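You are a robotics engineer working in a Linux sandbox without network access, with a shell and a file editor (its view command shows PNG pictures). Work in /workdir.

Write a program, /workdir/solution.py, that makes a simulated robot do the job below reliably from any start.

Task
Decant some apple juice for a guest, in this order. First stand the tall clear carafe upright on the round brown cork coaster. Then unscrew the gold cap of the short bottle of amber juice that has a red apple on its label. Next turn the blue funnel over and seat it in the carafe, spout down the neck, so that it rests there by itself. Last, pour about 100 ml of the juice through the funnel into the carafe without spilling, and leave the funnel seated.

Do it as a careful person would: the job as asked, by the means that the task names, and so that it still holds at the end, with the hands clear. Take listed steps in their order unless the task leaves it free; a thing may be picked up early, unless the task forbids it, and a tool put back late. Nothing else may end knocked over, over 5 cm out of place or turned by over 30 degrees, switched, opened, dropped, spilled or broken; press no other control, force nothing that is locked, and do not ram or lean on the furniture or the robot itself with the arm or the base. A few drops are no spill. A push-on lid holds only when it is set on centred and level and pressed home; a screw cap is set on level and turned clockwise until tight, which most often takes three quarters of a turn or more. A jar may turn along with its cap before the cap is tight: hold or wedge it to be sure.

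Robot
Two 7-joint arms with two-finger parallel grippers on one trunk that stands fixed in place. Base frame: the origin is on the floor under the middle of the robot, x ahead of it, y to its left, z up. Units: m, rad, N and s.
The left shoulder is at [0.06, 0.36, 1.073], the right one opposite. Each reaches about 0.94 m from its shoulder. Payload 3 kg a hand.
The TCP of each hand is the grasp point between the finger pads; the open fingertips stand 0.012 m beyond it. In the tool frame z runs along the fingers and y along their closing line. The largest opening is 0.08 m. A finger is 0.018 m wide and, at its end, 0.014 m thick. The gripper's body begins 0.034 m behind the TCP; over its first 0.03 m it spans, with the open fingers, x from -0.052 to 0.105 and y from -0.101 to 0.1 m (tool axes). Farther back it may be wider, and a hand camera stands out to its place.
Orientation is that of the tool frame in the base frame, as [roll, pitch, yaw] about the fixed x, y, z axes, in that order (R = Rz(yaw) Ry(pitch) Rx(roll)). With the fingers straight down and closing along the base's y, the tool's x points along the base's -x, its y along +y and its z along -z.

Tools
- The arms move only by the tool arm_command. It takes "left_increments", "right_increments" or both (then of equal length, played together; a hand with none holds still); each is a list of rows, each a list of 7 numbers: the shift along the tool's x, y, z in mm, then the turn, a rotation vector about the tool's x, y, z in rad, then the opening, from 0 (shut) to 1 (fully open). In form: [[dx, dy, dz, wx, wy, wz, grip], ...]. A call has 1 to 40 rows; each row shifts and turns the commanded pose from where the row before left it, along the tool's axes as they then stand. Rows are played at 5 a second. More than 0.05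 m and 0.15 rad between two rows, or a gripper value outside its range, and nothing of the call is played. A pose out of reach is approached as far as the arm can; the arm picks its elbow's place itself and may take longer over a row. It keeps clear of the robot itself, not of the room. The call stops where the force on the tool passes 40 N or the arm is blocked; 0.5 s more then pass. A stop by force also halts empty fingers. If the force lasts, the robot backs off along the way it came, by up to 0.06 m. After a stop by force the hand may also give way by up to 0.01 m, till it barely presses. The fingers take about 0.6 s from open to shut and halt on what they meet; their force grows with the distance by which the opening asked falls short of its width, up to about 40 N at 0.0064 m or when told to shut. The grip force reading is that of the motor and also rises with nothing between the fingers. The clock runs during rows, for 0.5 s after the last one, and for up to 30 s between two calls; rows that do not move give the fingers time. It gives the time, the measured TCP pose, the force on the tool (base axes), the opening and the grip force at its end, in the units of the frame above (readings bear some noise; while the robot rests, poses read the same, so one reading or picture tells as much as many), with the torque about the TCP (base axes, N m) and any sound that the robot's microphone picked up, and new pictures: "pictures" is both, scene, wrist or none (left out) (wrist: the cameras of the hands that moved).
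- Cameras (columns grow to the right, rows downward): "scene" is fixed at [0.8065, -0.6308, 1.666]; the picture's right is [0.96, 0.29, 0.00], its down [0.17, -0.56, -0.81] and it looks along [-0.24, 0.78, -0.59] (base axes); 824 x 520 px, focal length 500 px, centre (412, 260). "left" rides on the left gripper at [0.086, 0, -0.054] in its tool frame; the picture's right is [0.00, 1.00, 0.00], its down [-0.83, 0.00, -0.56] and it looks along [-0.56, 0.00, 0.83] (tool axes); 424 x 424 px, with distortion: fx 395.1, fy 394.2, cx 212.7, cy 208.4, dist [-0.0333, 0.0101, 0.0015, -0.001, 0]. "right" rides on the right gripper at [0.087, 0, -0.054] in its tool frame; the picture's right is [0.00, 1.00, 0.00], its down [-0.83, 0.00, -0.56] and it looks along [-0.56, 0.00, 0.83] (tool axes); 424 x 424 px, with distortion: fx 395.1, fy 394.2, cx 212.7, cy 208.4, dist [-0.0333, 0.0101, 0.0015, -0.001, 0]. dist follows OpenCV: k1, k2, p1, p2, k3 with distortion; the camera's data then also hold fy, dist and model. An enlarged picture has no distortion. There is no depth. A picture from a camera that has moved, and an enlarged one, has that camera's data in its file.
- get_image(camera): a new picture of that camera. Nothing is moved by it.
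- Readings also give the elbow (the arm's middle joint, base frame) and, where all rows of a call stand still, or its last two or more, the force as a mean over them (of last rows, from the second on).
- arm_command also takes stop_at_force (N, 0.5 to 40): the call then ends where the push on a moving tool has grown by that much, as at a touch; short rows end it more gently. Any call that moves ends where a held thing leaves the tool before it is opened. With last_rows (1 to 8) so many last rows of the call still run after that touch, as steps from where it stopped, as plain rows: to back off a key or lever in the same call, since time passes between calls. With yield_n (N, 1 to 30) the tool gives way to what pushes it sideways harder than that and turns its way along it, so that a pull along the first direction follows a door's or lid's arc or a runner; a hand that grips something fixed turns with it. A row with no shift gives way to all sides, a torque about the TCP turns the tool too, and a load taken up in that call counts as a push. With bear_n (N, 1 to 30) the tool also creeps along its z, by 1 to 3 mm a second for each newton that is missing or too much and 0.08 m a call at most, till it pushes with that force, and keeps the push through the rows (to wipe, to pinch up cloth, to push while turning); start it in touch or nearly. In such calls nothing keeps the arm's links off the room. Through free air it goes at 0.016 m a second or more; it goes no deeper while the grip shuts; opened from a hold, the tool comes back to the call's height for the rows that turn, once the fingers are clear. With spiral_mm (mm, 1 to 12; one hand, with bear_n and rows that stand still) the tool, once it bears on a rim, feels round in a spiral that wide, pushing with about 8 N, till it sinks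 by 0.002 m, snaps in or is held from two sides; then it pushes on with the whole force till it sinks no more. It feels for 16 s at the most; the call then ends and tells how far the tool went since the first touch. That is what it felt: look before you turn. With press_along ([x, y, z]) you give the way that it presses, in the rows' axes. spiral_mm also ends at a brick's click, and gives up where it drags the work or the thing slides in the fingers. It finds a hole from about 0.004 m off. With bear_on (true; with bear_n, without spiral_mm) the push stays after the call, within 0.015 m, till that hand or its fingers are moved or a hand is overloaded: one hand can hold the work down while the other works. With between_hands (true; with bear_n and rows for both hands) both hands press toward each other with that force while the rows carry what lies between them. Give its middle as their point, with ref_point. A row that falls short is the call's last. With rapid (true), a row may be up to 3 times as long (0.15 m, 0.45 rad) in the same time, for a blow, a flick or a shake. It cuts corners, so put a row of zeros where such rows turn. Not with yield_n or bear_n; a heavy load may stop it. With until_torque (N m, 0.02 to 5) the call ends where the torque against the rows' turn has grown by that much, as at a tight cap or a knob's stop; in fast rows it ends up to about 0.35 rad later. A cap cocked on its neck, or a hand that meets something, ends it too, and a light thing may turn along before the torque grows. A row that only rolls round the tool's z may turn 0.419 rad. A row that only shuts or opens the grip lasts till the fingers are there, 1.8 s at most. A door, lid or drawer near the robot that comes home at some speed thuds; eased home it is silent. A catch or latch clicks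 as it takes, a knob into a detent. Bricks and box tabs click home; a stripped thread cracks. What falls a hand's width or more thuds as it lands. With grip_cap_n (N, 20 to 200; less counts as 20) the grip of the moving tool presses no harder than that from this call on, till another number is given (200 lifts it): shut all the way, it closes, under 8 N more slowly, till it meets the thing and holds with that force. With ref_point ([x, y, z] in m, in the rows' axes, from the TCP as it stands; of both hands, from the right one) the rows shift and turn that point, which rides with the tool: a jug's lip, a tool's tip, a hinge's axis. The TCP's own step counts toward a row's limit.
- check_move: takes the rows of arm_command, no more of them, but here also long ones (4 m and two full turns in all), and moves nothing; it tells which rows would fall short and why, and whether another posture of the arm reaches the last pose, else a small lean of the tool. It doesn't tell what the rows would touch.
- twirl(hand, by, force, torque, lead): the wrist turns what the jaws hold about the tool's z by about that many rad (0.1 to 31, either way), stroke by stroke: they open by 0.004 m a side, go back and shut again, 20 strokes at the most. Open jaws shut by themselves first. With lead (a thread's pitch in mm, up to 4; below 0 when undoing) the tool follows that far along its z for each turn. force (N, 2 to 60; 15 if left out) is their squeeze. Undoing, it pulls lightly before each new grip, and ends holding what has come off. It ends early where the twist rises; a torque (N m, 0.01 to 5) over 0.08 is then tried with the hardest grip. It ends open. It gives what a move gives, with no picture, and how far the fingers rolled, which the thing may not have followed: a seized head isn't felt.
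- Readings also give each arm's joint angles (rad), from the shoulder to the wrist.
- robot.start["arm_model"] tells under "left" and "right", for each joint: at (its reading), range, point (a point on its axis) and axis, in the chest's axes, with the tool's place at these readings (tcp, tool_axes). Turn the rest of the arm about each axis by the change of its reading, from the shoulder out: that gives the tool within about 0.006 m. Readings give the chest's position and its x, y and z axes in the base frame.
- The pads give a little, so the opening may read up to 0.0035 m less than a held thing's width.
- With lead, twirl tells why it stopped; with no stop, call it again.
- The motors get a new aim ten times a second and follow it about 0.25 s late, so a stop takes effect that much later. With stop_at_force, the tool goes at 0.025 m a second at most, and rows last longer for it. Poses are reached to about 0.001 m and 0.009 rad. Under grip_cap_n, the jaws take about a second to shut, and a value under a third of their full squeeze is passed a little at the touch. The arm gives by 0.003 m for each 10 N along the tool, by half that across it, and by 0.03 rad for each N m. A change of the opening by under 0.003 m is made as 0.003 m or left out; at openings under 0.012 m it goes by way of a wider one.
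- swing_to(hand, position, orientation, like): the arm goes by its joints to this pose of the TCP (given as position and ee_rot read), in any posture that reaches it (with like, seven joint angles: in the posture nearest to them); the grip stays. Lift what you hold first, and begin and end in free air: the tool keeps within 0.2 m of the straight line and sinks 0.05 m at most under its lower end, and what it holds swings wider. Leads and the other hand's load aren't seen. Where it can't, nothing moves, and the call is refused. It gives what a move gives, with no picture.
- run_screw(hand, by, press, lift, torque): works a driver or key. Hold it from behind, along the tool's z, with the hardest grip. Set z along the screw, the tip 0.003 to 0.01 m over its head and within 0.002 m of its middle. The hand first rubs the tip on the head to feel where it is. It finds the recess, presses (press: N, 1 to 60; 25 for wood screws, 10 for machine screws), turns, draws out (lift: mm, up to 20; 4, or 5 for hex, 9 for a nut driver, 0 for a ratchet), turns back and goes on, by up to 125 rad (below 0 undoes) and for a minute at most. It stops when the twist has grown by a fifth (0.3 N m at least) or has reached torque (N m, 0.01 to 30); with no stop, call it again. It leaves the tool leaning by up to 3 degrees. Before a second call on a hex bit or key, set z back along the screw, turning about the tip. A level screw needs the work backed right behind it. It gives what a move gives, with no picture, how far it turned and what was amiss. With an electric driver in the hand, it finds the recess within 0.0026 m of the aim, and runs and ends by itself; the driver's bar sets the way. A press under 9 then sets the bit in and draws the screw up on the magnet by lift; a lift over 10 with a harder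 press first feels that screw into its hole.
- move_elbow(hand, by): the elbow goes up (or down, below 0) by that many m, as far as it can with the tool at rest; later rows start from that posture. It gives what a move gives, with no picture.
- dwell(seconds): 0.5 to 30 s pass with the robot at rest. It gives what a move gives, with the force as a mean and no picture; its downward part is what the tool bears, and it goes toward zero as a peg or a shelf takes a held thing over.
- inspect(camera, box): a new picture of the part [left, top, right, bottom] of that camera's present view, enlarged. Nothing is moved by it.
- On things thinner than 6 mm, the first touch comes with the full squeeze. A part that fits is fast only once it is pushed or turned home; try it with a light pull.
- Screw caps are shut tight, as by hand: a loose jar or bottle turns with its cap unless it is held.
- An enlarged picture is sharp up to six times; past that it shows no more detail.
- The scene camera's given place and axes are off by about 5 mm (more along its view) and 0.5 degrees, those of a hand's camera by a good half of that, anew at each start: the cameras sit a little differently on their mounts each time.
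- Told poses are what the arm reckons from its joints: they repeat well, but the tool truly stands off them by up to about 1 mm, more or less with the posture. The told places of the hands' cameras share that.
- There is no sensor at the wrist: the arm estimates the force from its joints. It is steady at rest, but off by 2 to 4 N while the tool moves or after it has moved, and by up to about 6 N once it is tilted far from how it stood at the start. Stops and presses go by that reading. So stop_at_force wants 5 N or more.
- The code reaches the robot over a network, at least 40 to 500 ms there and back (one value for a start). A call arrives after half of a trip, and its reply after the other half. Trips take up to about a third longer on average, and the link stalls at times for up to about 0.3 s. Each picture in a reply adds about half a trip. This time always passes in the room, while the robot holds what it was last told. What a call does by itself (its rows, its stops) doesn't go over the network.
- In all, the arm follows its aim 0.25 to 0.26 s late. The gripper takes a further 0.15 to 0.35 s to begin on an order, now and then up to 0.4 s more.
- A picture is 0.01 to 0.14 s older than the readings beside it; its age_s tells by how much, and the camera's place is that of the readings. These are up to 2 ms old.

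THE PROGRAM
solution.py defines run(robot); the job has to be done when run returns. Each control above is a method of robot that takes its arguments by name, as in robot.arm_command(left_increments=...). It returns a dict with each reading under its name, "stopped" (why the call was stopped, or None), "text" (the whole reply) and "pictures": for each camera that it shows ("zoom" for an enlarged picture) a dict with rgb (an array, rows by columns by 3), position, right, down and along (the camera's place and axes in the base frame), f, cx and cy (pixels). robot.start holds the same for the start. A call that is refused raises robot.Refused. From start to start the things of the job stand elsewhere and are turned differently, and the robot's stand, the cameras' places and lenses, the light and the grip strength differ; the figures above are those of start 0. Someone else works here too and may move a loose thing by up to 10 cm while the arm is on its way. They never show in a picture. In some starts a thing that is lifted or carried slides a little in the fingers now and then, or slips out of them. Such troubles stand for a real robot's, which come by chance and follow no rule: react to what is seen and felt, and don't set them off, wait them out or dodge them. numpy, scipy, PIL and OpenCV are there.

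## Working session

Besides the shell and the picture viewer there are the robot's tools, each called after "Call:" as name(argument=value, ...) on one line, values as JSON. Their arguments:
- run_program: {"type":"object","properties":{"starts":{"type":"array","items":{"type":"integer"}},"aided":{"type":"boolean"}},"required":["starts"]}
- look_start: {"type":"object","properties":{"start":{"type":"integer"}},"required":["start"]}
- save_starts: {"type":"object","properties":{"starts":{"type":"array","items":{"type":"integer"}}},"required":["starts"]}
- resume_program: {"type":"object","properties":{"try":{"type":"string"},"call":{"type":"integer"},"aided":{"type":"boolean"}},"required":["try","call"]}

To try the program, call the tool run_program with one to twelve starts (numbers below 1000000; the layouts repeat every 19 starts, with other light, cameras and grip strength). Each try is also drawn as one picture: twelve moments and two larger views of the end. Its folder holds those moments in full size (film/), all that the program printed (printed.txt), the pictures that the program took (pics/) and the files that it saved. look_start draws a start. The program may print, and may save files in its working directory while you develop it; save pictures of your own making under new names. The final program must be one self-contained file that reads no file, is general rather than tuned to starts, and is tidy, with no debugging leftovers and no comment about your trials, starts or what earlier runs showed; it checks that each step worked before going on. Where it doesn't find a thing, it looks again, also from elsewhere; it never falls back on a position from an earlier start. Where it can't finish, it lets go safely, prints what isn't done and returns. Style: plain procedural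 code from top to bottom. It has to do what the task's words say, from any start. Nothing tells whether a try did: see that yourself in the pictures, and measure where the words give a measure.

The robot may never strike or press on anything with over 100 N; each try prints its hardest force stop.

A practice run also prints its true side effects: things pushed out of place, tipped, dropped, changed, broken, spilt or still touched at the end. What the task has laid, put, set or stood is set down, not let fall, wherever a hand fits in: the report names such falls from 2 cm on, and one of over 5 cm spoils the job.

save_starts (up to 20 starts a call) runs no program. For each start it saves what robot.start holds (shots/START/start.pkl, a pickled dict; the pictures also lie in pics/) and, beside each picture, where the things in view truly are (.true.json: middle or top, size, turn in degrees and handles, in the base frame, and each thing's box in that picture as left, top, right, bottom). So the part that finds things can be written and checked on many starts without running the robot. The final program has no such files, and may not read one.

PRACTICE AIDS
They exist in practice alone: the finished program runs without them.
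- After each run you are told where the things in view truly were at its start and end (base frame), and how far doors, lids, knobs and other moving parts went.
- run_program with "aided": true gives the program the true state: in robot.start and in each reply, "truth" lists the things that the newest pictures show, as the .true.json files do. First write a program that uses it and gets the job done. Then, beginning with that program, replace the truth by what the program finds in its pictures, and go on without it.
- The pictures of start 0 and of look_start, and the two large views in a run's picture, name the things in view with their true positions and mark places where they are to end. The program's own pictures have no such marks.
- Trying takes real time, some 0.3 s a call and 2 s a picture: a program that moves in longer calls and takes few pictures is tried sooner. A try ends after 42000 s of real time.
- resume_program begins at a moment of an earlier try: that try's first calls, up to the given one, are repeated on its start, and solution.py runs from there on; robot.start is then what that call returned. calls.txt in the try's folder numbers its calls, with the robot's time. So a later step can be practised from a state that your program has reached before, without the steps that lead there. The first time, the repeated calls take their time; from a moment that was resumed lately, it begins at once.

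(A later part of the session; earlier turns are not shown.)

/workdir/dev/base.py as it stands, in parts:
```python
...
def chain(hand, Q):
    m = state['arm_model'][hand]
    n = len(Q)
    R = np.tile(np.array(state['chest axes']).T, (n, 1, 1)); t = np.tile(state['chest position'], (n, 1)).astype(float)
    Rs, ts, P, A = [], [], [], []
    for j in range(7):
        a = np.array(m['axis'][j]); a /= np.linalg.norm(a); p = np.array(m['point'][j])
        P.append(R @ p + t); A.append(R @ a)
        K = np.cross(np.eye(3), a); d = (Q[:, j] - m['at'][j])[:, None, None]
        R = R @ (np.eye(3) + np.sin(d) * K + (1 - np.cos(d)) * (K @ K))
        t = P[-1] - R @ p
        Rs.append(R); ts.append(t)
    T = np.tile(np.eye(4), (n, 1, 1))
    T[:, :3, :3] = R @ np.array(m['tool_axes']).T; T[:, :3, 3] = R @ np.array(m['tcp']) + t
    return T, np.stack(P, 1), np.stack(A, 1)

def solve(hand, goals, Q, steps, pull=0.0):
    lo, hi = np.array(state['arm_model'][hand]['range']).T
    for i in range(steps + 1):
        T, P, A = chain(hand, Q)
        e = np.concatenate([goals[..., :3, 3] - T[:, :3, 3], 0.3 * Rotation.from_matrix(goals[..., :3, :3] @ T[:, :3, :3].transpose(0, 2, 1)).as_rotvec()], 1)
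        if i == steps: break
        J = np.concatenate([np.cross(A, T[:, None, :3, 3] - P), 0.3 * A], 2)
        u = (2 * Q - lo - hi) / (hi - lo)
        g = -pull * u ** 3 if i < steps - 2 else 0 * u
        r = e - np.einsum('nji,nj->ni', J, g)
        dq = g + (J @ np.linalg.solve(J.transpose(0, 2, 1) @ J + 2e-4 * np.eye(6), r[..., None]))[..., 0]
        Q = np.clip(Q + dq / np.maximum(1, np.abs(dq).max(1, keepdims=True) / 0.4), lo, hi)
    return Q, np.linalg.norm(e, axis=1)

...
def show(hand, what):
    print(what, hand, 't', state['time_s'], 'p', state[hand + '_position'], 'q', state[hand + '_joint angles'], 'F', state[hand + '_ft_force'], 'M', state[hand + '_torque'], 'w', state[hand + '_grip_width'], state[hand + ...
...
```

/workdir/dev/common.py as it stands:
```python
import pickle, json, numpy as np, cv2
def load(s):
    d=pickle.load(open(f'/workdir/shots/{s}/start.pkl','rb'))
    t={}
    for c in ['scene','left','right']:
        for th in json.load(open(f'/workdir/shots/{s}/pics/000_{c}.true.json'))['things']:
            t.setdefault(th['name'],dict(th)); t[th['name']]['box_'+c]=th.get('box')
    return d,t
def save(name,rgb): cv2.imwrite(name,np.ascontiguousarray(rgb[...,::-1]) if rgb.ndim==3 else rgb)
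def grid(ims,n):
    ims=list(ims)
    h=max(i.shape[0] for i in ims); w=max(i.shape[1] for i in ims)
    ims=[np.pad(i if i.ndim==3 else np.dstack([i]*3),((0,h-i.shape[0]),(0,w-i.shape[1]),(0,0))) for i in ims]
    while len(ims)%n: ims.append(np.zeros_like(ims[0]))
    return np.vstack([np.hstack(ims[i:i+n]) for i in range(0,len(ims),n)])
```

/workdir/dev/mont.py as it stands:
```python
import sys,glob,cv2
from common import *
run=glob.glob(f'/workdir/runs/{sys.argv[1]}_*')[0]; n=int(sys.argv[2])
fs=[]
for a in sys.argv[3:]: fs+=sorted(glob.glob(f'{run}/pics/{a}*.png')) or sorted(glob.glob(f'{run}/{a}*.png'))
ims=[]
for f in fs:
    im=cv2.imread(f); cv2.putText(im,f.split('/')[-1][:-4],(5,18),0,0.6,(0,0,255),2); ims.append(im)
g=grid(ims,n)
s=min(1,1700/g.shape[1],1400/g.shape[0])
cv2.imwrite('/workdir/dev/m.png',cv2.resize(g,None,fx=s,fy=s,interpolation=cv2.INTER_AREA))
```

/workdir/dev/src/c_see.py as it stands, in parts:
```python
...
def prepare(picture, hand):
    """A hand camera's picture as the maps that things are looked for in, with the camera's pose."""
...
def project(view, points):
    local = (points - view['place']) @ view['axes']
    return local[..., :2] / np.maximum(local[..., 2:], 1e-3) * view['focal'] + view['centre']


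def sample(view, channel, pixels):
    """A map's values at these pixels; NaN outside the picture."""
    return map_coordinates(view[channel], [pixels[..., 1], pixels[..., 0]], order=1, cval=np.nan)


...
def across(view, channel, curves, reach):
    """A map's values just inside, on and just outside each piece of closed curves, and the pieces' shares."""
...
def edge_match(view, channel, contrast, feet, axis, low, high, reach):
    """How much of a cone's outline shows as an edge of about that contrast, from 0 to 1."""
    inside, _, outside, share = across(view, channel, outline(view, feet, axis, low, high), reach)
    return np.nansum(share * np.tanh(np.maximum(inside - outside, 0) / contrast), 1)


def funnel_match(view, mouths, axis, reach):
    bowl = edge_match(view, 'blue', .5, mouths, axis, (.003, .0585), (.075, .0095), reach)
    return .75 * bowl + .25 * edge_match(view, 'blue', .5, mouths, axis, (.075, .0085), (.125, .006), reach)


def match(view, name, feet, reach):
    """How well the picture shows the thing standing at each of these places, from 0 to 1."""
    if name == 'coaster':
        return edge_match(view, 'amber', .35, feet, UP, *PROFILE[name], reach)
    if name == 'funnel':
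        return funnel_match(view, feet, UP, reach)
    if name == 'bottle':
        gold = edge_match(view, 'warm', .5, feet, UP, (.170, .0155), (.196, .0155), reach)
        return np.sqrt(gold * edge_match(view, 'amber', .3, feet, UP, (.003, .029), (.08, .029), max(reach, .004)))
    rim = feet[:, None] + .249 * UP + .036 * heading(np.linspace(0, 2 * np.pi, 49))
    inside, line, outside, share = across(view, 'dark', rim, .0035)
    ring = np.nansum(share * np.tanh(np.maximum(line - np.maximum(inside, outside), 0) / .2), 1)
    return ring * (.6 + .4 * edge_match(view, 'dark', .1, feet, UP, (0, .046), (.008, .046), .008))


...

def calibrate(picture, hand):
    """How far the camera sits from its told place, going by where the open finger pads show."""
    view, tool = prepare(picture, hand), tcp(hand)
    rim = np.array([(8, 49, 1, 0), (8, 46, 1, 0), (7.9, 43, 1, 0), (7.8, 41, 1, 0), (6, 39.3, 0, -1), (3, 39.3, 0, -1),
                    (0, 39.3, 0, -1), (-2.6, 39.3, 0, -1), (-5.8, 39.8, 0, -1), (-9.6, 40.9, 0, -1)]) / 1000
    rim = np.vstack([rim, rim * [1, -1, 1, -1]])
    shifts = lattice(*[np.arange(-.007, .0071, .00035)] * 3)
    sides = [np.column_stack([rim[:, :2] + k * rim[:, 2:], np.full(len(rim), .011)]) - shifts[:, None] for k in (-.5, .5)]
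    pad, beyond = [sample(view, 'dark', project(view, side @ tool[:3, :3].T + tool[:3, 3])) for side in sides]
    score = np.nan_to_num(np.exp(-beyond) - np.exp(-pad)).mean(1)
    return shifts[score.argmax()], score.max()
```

View /workdir/dev/m.png

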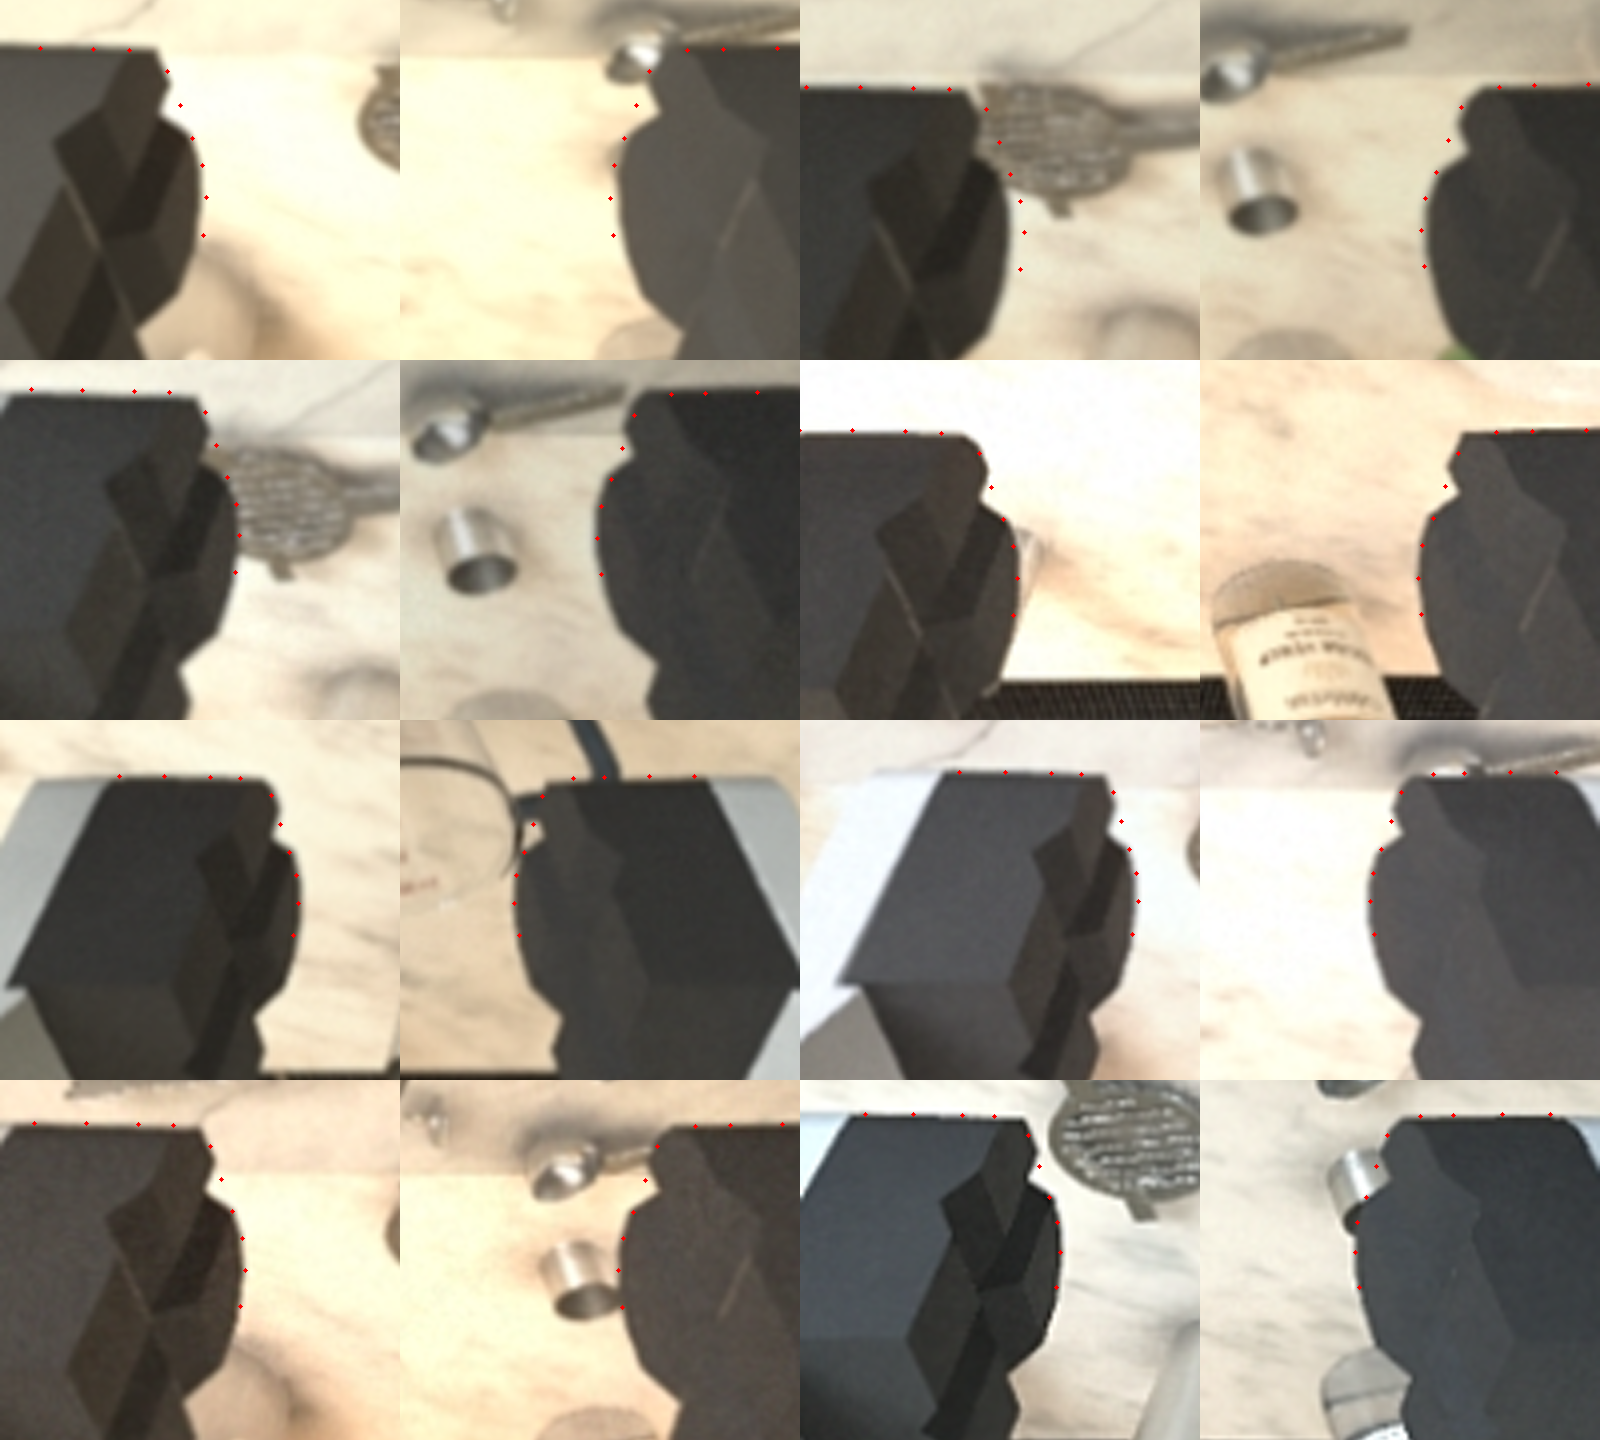

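```bash
cd /workdir/dev && cat > src/a_head.py <<'E'
"""Decant apple juice: carafe onto the coaster, cap off, funnel into the carafe, pour 100 ml."""
import warnings

import cv2
import numpy as np
from scipy.ndimage import map_coordinates
from scipy.spatial.transform import Rotation

UP = np.array([0.0, 0.0, 1.0])
OTHER = {'left': 'right', 'right': 'left'}
COUNTER = 0.92   # height of the counter top
HOVER = 1.42     # a hand at this height is well above everything on the counter
LIFT = 0.02      # things are carried this far above the counter
YAWS = np.radians(np.arange(-90, 91, 15))

# The things as solids of revolution: (height, radius) from the foot up.
PROFILE = {
    'carafe': [(0, .049), (.113, .049), (.185, .026), (.205, .026), (.25, .037)],
    'coaster': [(0, .05), (.006, .05)],
    'bottle': [(0, .03), (.108, .03), (.163, .0155), (.196, .0155)],
    'cap': [(0, .0155), (.02, .0155)],
    'funnel': [(0, .0575), (.008, .0575), (.075, .0085), (.125, .006)],
    'turned funnel': [(0, .006), (.05, .0085), (.117, .0575), (.125, .0575)],
}
# Where each is gripped from the side: height, and the width that the jaws then read.
GRIP = {'carafe': (.197, .055), 'bottle': (.08, .059), 'funnel': (.095, .016)}
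BOTTLE_INSIDE = [(.004, .0278), (.108, .0278), (.163, .0104), (.193, .0104)]
SEAT = .2895     # height of the seated funnel's mouth above the carafe's foot
PORTION = 100.0  # ml

# The hand as spheres (x, y, z, radius) in the tool frame, and the radii of spheres along the forearm.
HAND = np.array([(0, side * y, z, r) for side in (-1, 1) for y, z, r in [
    (.048, -.002, .015), (.053, -.024, .016), (.086, -.05, .022), (.02, -.06, .028), (.058, -.06, .028),
    (.075, -.09, .032), (.055, -.125, .035)]] + [
    (-.036, 0, -.055, .018), (-.036, 0, -.072, .018), (.093, 0, -.065, .022), (.06, 0, -.083, .014),
    (0, 0, -.095, .04), (0, 0, -.135, .048), (0, 0, -.19, .05), (0, 0, -.245, .05)])
FOREARM = np.array([.06, .056, .04, .06, .06, .08])
EMPTY = np.zeros((0, 4))
EYE, EYE_DIP = np.array([.086, 0, -.054]), .597   # the hand camera's place on the tool and its angle to it

state = {}                                # the newest readings
things = {}                               # name: where its foot stands
known = {'cap off': False}                # what has been found out and done so far
opening = {'left': .08, 'right': .08}     # what the jaws were last told
trail = {'left': [], 'right': []}         # the poses passed since the hand took what it holds
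eye_shift = {'left': np.zeros(3), 'right': np.zeros(3)}
chance = np.random.default_rng(0)


class Setback(Exception):
    """Something did not go as planned; the step may be tried again."""


# ---------------------------------------------------------------- geometry

def pose(axes, position):
    frame = np.eye(4)
    frame[:3, :3], frame[:3, 3] = axes, position
    return frame


def turn(vector):
    return Rotation.from_rotvec(vector).as_matrix()


def turn_of(axes):
    return Rotation.from_matrix(axes).as_rotvec()


def unit(vector):
    return vector / (np.linalg.norm(vector, axis=-1, keepdims=True) + 1e-12)


def apart(a, b):
    """The level distance between two places."""
    return np.linalg.norm((a - b)[..., :2], axis=-1)


def heading(yaw):
    return np.stack([np.cos(yaw), np.sin(yaw), np.zeros_like(yaw)], -1)


def lattice(*ranges):
    return np.stack(np.meshgrid(*ranges, indexing='ij'), -1).reshape(-1, len(ranges)).astype(float)


def shifted(frame, by):
    return pose(frame[:3, :3], frame[:3, 3] + by)


def raised(frame, by):
    return shifted(frame, by * UP)


def backed(frame, by):
    return shifted(frame, -by * frame[:3, 2])


def above(frame, height=HOVER):
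    return raised(frame, max(0, height - frame[2, 3]))


def aim(position, yaw, pitch=0.0, roll=0.0):
    """The tool pointing along yaw and down by pitch; without roll its camera is on top."""
    z = np.cos(pitch) * heading(yaw) - np.sin(pitch) * UP
    y = heading(yaw - np.pi / 2)
    return pose(np.column_stack([np.cross(y, z), y, z]) @ turn(roll * UP), position)


def gaze(target, yaw, pitch, distance):
    """The tool pose at which the hand's camera looks at the target along yaw and down by pitch."""
    tool = aim(backed(aim(target, yaw, pitch), distance)[:3, 3], yaw, pitch + EYE_DIP, np.pi)
    return shifted(tool, -tool[:3, :3] @ EYE)


def blend(a, b, share):
    return pose(a[:3, :3] @ turn(share * turn_of(a[:3, :3].T @ b[:3, :3])), a[:3, 3] + share * (b - a)[:3, 3])


def difference(a, b):
    """The distance and the angle between two poses."""
    return np.linalg.norm((b - a)[:3, 3]), np.linalg.norm(turn_of(a[:3, :3].T @ b[:3, :3]))


def tcp(hand):
    return pose(Rotation.from_euler('xyz', state[hand + '_ee_rot']).as_matrix(), state[hand + '_position'])


def joints(hand):
    return np.array(state[hand + '_joint angles'])
E
cat > src/b_plan.py <<'E'


# ---------------------------------------------------------------- planning

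def chain(hand, postures):
    """For each posture: the tool's pose, a point on each joint's axis, and those axes."""
    model = state['arm_model'][hand]
    axes = np.tile(np.transpose(state['chest axes']), (len(postures), 1, 1))
    origin = np.tile(state['chest position'], (len(postures), 1))
    points, directions = [], []
    for j in range(7):
        axis, point = unit(np.array(model['axis'][j])), np.array(model['point'][j])
        points.append(axes @ point + origin)
        directions.append(axes @ axis)
        skew, angle = np.cross(np.eye(3), axis), (postures[:, j] - model['at'][j])[:, None, None]
        axes = axes @ (np.eye(3) + np.sin(angle) * skew + (1 - np.cos(angle)) * (skew @ skew))
        origin = points[-1] - axes @ point
    tools = np.tile(np.eye(4), (len(postures), 1, 1))
    tools[:, :3, :3], tools[:, :3, 3] = axes @ np.transpose(model['tool_axes']), axes @ np.array(model['tcp']) + origin
    return tools, np.stack(points, 1), np.stack(directions, 1)


def solve(hand, goals, postures, steps, centring=0.0):
    """Damped least squares from these postures to the goals; gives the postures and what they miss by."""
    low, high = np.transpose(state['arm_model'][hand]['range'])
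    for i in range(steps + 1):
        tools, points, directions = chain(hand, postures)
        miss = np.hstack([(goals - tools)[:, :3, 3], .3 * turn_of(goals[:, :3, :3] @ tools[:, :3, :3].swapaxes(1, 2))])
        if i == steps:
            return postures, np.linalg.norm(miss, axis=1)
        jacobian = np.concatenate([np.cross(directions, tools[:, None, :3, 3] - points), .3 * directions], 2)
        drift = -centring * (i < steps - 2) * ((2 * postures - low - high) / (high - low)) ** 3
        rest = (miss - np.einsum('nji,nj->ni', jacobian, drift))[..., None]
        step = drift + (jacobian @ np.linalg.solve(jacobian.swapaxes(1, 2) @ jacobian + 2e-4 * np.eye(6), rest))[..., 0]
        postures = np.clip(postures + step / np.maximum(1, np.abs(step).max(1, keepdims=True) / .4), low, high)


def postures_for(hand, goals):
    """The different postures that reach each goal, and the index of the goal of each."""
    seeds = np.array([[a, .2, -a, 1.9, b, c, d] for a in (-.6, .6)
                      for b, c in ((-2, .8), (0, 1.2), (2, .8)) for d in (-2.3, .3)])
    distinct, index = np.unique(goals.round(4), axis=0, return_inverse=True)
    found, miss = solve(hand, np.repeat(distinct, len(seeds), 0), np.tile(seeds, (len(distinct), 1)), 60, .3)
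    found = found.reshape(len(distinct), -1, 7)
    repeated = np.triu(np.abs(found[:, :, None] - found[:, None]).max(3) < .3, 1).any(1)
    which, seed = np.nonzero(((miss.reshape(len(distinct), -1) < .002) & ~repeated)[index.ravel()])
    return found[index.ravel()[which], seed], which


def spheres(hand, postures, load=EMPTY):
    """Centres and radii of spheres that cover the forearm, the hand and last its load."""
    tools, points, directions = chain(hand, postures)
    wrist, elbow, aside = points[:, 5], points[:, 3], directions[:, 5]
    back = directions[:, 4] * np.sign(np.sum(directions[:, 4] * (elbow - wrist), 1, keepdims=True))
    arm = [wrist + a * aside + b * back for a, b in ((0, 0), (.075, 0), (.075, .1), (.03, .19), (0, .29))] + [elbow]
    riding = np.vstack([HAND, load])
    centres = riding[:, :3] @ tools[:, :3, :3].swapaxes(1, 2) + tools[:, None, :3, 3]
    return np.concatenate([np.stack(arm, 1), centres], 1), np.concatenate([FOREARM, riding[:, 3]])


def distance_table(profile):
    """The distance to a solid of revolution by height (from 0.2 m under its foot) and radius, in 2 mm cells."""
    corners = np.array([(0, 0)] + [(r, z) for z, r in profile] + [(0, profile[-1][0])]) + [0, .2]
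    free = cv2.fillPoly(np.full((400, 200), 255, np.uint8), [np.int32(np.round(corners / .002))], 0)
    return cv2.distanceTransform(free, cv2.DIST_L2, 0) * .002


DISTANCE = {name: distance_table(profile) for name, profile in PROFILE.items()}


def room(centres, radii, obstacles):
    """The least gap between each set of spheres and the obstacles."""
    gap = np.ones(centres.shape[:-1])
    for name, foot in obstacles.items():
        row = np.clip((centres[..., 2] - foot[2] + .201) / .002, 0, 399).astype(int)
        gap = np.minimum(gap, DISTANCE[name][row, np.minimum(apart(centres, foot) / .002, 199).astype(int)])
    return (gap - radii).min(-1)


def rate(hand, routes, legs, fresh=True, alone=False):
    """Follow each route of poses with the arm's model and rate its least margin: 1 is ample, 0 or less none.

    legs gives the obstacles and the load for each stretch. A fresh route may begin in any posture, else it begins
    in the present one; alone leaves the other arm out. Also gives the posture that each route begins in."""
    routes = np.array(routes)
    low, high = np.transpose(state['arm_model'][hand]['range'])
    low = np.maximum(low, [-9, -9, -9, .5, -9, -9, -9])   # the elbow stays bent
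    if fresh:
        postures, which = postures_for(hand, routes[:, 0])
    else:
        postures, which = np.tile(joints(hand), (len(routes), 1)), np.arange(len(routes))
    (other,), other_radii = spheres(OTHER[hand], joints(OTHER[hand])[None])
    scores, starts = np.full(len(routes), -9.0), np.zeros((len(routes), 7))
    first, margins = postures, np.full((len(postures), 6), 1.5)
    for leg, (obstacles, load) in enumerate(legs):
        a, b = routes[:, leg], routes[:, leg + 1]
        shift, twist = (b - a)[:, :3, 3], turn_of(a[:, :3, :3].swapaxes(1, 2) @ b[:, :3, :3])
        count = 1 + int(max(np.linalg.norm(shift, axis=1).max() / .03, np.linalg.norm(twist, axis=1).max() / .15))
        for share in np.arange(1, count + 1) / count:
            if not len(postures):
                return scores, starts
            goals = a[which]
            goals[:, :3, 3] += share * shift[which]
            goals[:, :3, :3] = goals[:, :3, :3] @ turn(share * twist[which])
            reached, miss = solve(hand, goals, postures, 2)
            centres, radii = spheres(hand, reached, load)
            squares = (centres ** 2).sum(2)[..., None] + (other ** 2).sum(1) - 2 * centres @ other.T
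            margins = np.minimum(margins, np.column_stack([
                np.minimum(reached - low, high - reached).min(1) / .3,
                room(centres, radii, obstacles) / .03,
                ((centres[..., 2] - radii)[:, :len(radii) - len(load)].min(1) - COUNTER) / .02,
                (np.sqrt(np.abs(squares)) - other_radii - radii[:, None] + alone).min((1, 2)) / .04,
                2 - miss / .002, (.55 - np.abs(reached - postures).max(1)) / .25]))
            keep = margins.min(1) > 0
            postures, first, margins, which = reached[keep], first[keep], margins[keep], which[keep]
    total = np.minimum(margins.min(1), 1) + .1 * margins.mean(1) - .01 * np.abs(first - joints(hand)).sum(1)
    for i in np.argsort(total):
        scores[which[i]], starts[which[i]] = total[i], first[i]
    return scores, starts


def choose(hand, purpose, options, legs, fresh=True, alone=False):
    """Of the options (cost, route), the route with the best margin for its cost, and the posture it begins in."""
    if options:
        costs, routes = zip(*options)
        scores, starts = rate(hand, routes, legs, fresh, alone)
        best = np.argmax(scores - costs + chance.uniform(0, .02, len(routes)))
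        if scores[best] > .1:
            return routes[best], starts[best]
    raise Setback(f'the {hand} arm finds no clear way to {purpose}')


def besides(*names):
    return {name: foot for name, foot in things.items() if name not in names + ('coaster',)}


def side_grasp(name, foot, yaw, roll=0.0):
    return backed(aim(foot + GRIP[name][0] * UP, yaw, 0, roll), .003)


def load_of(name):
    """A thing in a side grasp as spheres in the tool frame."""
    heights, radii = np.transpose(PROFILE[name])
    levels = np.linspace(.01, heights[-1] - .01, 7)
    return np.array([(z - GRIP[name][0], 0, .003, np.interp(z, heights, radii)) for z in levels])


def way_in(grasp):
    """From high up to a grasp, by two poses from which the hand's camera sees the thing."""
    return [above(backed(grasp, .11)), raised(backed(grasp, .11), .08), raised(backed(grasp, .07), .04), grasp]


def way_out(grasp):
    return [backed(grasp, .075), above(backed(grasp, .075))]


def carries(start, end):
    """Low ways (cost, poses) from a grasp to just over another pose: straight, or bent out to a side."""
    aside = np.cross(UP, unit((end - start)[:3, 3]))
    for bend in (0, .06, -.06, .12, -.12):
        way = [start] + [shifted(blend(start, end, share), bend * aside) for share in (.15, .85)] + [end]
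        depths = [frame[0, 3] for frame in way]
        overhang = max(0, known['edge'] + .04 - min(depths)) + max(0, max(depths) - max(depths[0], depths[-1]))
        yield abs(bend) + 5 * overhang, [raised(frame, LIFT) for frame in way]
E
python3 - <<'E'
s=open('/workdir/dev/src/c_see.py').read()
i=s.index('def calibrate')
s=s[:i]+'''def fit_funnel(view, mouth, axis, spread=.012):
    """The funnel's pose in the picture near this guess: middle of the mouth, axis toward the spout, match."""
    for scale in spread * .7 ** np.arange(9):
        mouths = mouth + chance.normal(0, scale, (900, 3))
        axes = unit(axis + chance.normal(0, 12 * scale, (900, 3)))
        score = funnel_match(view, mouths, axes, scale / 2)
        best = np.argsort(score)[-12:]
        mouth, axis = mouths[best].mean(0), unit(axes[best].mean(0))
    return mouth, axis, score.max()


def tab_direction(view, mouth, axis):
    """The way that the tab on the funnel's rim points."""
    ways = unit(np.cross(axis, heading(np.radians(np.arange(0, 360, 3)))))
    blue = np.nan_to_num(sample(view, 'blue', project(view, mouth + np.array([.066, .07, .074])[:, None, None] * ways)))
    return unit((np.minimum(blue, .6).mean(0) ** 4) @ ways)


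def juice_level(views, foot):
    """The height of the juice's surface in the standing bottle."""
    levels = np.arange(.012, .145, .0005)
    radii = np.interp(levels, *np.transpose(BOTTLE_INSIDE))
    rings = foot + levels[:, None, None] * UP + radii[:, None, None] * heading(np.linspace(0, 2 * np.pi, 73))
    score = 0
    for view in views:
        inside, _, outside, share = across(view, 'dark', rings, .001)
        score = score + np.nansum(share * np.tanh((inside - outside) / .3), 1)
    return levels[score.argmax()]


def counter_edge(view):
    """Where the counter top begins, along x."""
    depths = np.arange(.38, .7, .004)
    points = lattice(depths, view['place'][1] + np.linspace(-.15, .15, 21), [COUNTER])
    dark = np.median(sample(view, 'dark', project(view, points)).reshape(len(depths), -1), 1)
    return depths[np.nanargmax(dark[:-6] - dark[6:]) + 5]


def free_spots(radius):
    """Places (cost, foot) on the front of the counter where a thing of that radius can stand."""
    spots = lattice(known['edge'] + np.array([.06, .11, .16]), np.arange(-.4, .36, .05), [COUNTER])
    patches = spots[:, None] + lattice(*[np.linspace(-radius, radius, 9)] * 2, [0])
    clutter = np.ones(len(spots))
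    for view in known['views']:
        dark = sample(view, 'dark', project(view, patches))
        clutter = np.minimum(clutter, 1 - np.mean(dark < np.percentile(view['dark'], 30) + .35, 1))
    return [(3 * amount, spot) for amount, spot in zip(clutter, spots)
            if all(apart(spot, foot) > radius + PROFILE[name][0][1] + .03 for name, foot in things.items())]


def calibrate(picture, hand):
    """How far the camera sits from its told place, going by where the edges of the open finger pads show."""
    view, tool = prepare(picture, hand), tcp(hand)
    edges = np.array([(8, 49, 1, 0), (8, 46, 1, 0), (7.9, 43, 1, 0), (7.8, 41, 1, 0), (6, 39.3, 0, -1),
                      (-.5, 39.3, 0, -1), (-2.6, 39.3, 0, -1), (-5.8, 39.8, 0, -1), (-9.6, 40.9, 0, -1)])
    edges = np.vstack([edges, edges * [1, -1, 1, -1]])   # x and y in mm, and the way out of the pad
    shift = np.zeros(3)
    for step, count in ((.0008, 14), (.0002, 6)):
        shifts = shift + lattice(*[np.arange(-count, count + 1) * step] * 3)
        sides = [np.column_stack([edges[:, :2] / 1000 + k * (step + .0003) * edges[:, 2:], np.full(len(edges), .011)])
                 - shifts[:, None] for k in (-1, 1)]
        pad, beyond = [sample(view, 'dark', project(view, side @ tool[:3, :3].T + tool[:3, 3])) for side in sides]
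        shift = shifts[np.nansum(np.exp(-beyond / 2) - np.exp(-pad / 2), 1).argmax()]
    return shift
'''
s=s.replace("gold = edge_match(view, 'warm', .5, feet, UP, (.170, .0155), (.196, .0155), reach)","top = .174 if known['cap off'] else .196   # the cap leaves a gold collar on the neck\n        gold = edge_match(view, 'warm', .5, feet, UP, (.169, .0155), (top, .0155), reach)")
open('/workdir/dev/src/c_see.py','w').write(s)
E
ls ../runs; ls ../runs/006*/pics ../runs/010*/pics | head -80 | tr '\n' ' '; python3 mont.py 006 5 '*_left' '*_right' '*zoom'
```

```text
002_start5
003_start5
004_start5
005_start5
006_start0
007_start0
008_start0
009_start0
010_start0
../runs/006_start0/pics: 000_left.json 000_left.png 000_right.json 000_right.png 000_scene.json 000_scene.png 001_scene.json 001_scene.png 006_scene.json 006_scene.png 013_scene.json 013_scene.png 017_scene.json 017_scene.png 019_left.json 019_left.png 021_scene.json 021_scene.png 022_left.json 022_left.png 023_zoom.json 023_zoom.png 025_left.json 025_left.png 030_right.json 030_right.png 030_scene.json 030_scene.png 031_right.json 031_right.png 031_scene.json 031_scene.png 034_right.json 034_right.png 035_right.json 035_right.png 035_scene.json 035_scene.png 037_scene.json 037_scene.png 042_left.json 042_left.png 043_left.json 043_left.png 044_zoom.json 044_zoom.png 056_right.json 056_right.png 056_scene.json 056_scene.png 057_scene.json 057_scene.png  ../runs/010_start0/pics: 137_scene.json 137_scene.png 138_scene.json 138_scene.png 139_left.json 139_left.png 154_zoom.json 154_zoom.png 155_zoom.json 155_zoom.png 161_zoom.json 161_zoom.png 162_zoom.json 162_zoom.png 167_zoom.json 167_zoom.png 168_zoom.json 168_zoom.png 174_zoom.json 174_zoom.png 175_zoom.json 175_zoom.png 180_zoom.json 180_zoom.png 181_zoom.json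 
```

View /workdir/dev/m.png

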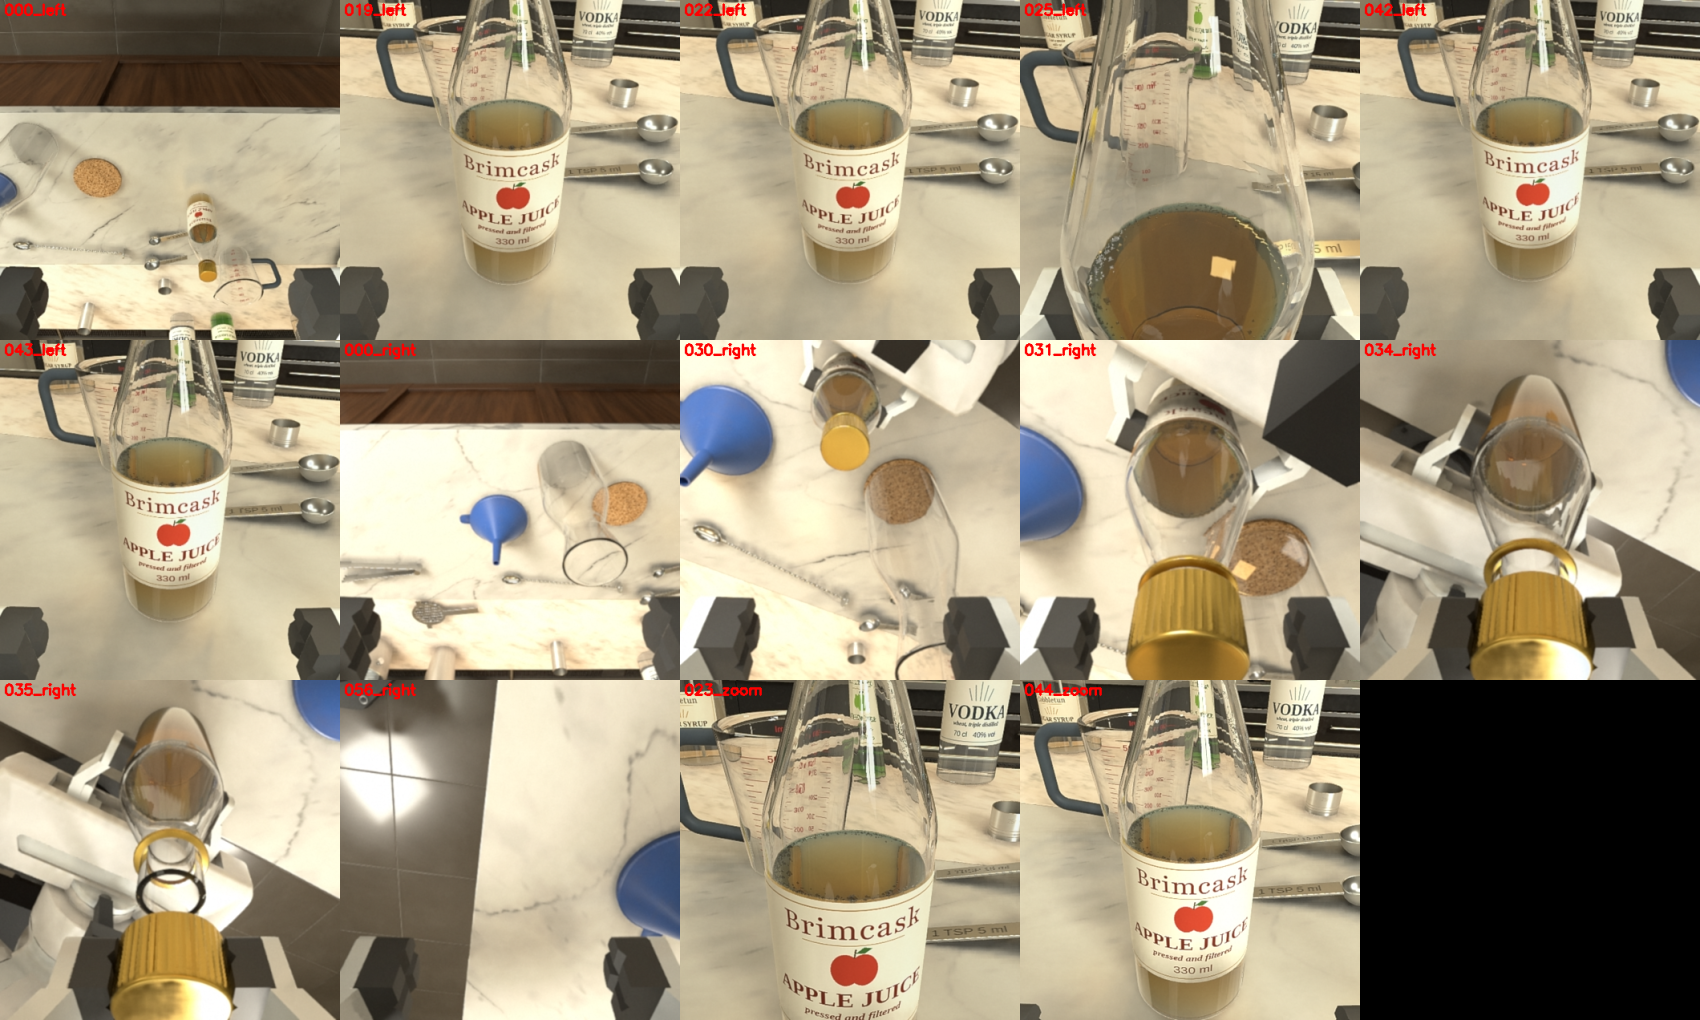

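```bash
cd /workdir; grep -h ">>" runs/*/printed.txt | sed -e 's/[0-9.]\+/#/g' | cut -c1-330 | sort | uniq -c | sort -rn | head -20; python3 - <<'E'
import sys; sys.path.insert(0,'dev')
from common import *
d,t=load(0); print(d['arm_model']['left']['range'], d['arm_model']['right']['range'])
for s in range(19):
    d,t=load(s); print(s,[tuple(t[n]['centre'][:2]) for n in ('carafe','coaster','apple juice bottle','funnel')], d['chest position'])
E
```

```text
      5    >> move right # None ["right joints allow a turn about the tool's z of: [#, -#]"]
      3    >> move right # None ['right hand out of reach, approached as far as the arm can: row # (row #: joint # at its end (# is at the shoulder); short by # m and # rad)']
      2    >> jaws right # None ["right joints allow a turn about the tool's z of: [#, -#]"]
      1    >> twirl # it has come off its thread and is still held ['fingers rolled: -#', 'strokes: #']
      1    >> move right # stopped in row # (right hand): the force on the tool changed by as much as was asked; the commanded pose now lies on the row's line, as far along as the tool got []
      1    >> move right # stopped in row # (right hand): the force on the tool changed by as much as was asked; the commanded pose now lies on the row's line, as far along as the tool got ["right joints allow a turn about the tool's z of: [#, -#]", "stopped in row # (right hand): the force on the tool changed by as much as was asked; t
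      1    >> move left # stopped in row # (left hand): the held thing left the tool; the commanded pose is now the measured one []
      1    >> move left # stopped in row # (left hand): the force on the tool passed its limit at # N (the readings are from after the stop); the commanded pose is now the measured one ['stops so far: #, the hardest at # N']
      1    >> move left # stopped in row # (left hand): the force on the tool changed by as much as was asked; the commanded pose now lies on the row's line, as far along as the tool got []
      1    >> move left # None ['stops so far: #, the hardest at # N']
      1    >> jaws right # None ['heard: thud, thud, thud']
      1    >> jaws left # None ['stops so far: #, the hardest at # N']
[[-2.86234, 2.86234], [-1.72788, 1.72788], [-2.86234, 2.86234], [0.10472, 3.03687], [-2.86234, 2.86234], [-0.57596, 3.12414], [-3.64774, 2.07694]] [[-2.86234, 2.86234], [-1.72788, 1.72788], [-2.86234, 2.86234], [0.10472, 3.03687], [-2.86234, 2.86234], [-0.57596, 3.12414], [-3.64774, 2.07694]]
0 [(0.645, -0.03), (0.729, 0.086), (0.795, 0.304), (0.765, -0.16)] [-0.0002, 0.0, 1.0729]
1 [(0.595, -0.08), (0.749, 0.059), (0.622, 0.033), (0.715, -0.21)] [0.0, 0.0002, 1.0731]
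2 [(0.645, -0.13), (0.815, -0.045), (0.84, 0.252), (0.765, -0.26)] [0.0001, -0.0001, 1.0729]
3 [(0.595, -0.03), (0.67, 0.136), (0.727, 0.484), (0.715, -0.16)] [0.0001, 0.0001, 1.0731]
4 [(0.545, -0.13), (0.677, 0.039), (0.697, 0.367), (0.665, -0.26)] [0.0001, -0.0002, 1.073]
5 [(0.545, -0.08), (0.591, 0.049), (0.692, 0.146), (0.665, -0.21)] [-0.0, 0.0, 1.073]
6 [(0.645, -0.03), (0.826, 0.065), (0.64, 0.451), (0.765, -0.16)] [0.0001, -0.0, 1.073]
7 [(0.595, -0.03), (0.734, 0.095), (0.579, 0.377), (0.715, -0.16)] [-0.0001, 0.0001, 1.0731]
8 [(0.595, -0.13), (0.775, -0.09), (0.701, 0.133), (0.715, -0.26)] [-0.0, 0.0, 1.0731]
9 [(0.595, -0.08), (0.738, -0.042), (0.697, 0.244), (0.715, -0.21)] [-0.0001, -0.0001, 1.0731]
10 [(0.595, -0.03), (0.627, 0.294), (0.687, 0.493), (0.715, -0.16)] [0.0001, -0.0001, 1.073]
11 [(0.595, -0.08), (0.638, 0.116), (0.661, 0.363), (0.715, -0.21)] [-0.0001, -0.0, 1.073]
12 [(0.595, -0.08), (0.787, -0.008), (0.559, 0.045), (0.715, -0.21)] [0.0001, 0.0001, 1.0729]
13 [(0.545, -0.13), (0.712, -0.089), (0.683, 0.194), (0.665, -0.26)] [0.0001, -0.0001, 1.0729]
14 [(0.595, -0.08), (0.757, -0.035), (0.671, 0.19), (0.715, -0.21)] [0.0, -0.0, 1.0729]
15 [(0.645, -0.13), (0.8, -0.04), (0.78, 0.391), (0.765, -0.26)] [-0.0004, 0.0001, 1.0729]
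16 [(0.645, -0.08), (0.735, 0.086), (0.684, 0.283), (0.765, -0.21)] [0.0001, -0.0001, 1.0732]
17 [(0.645, -0.03), (0.729, 0.178), (0.617, 0.243), (0.765, -0.16)] [-0.0, -0.0002, 1.073]
18 [(0.545, -0.03), (0.701, 0.015), (0.604, 0.353), (0.665, -0.16)] [0.0, -0.0, 1.0731]
```

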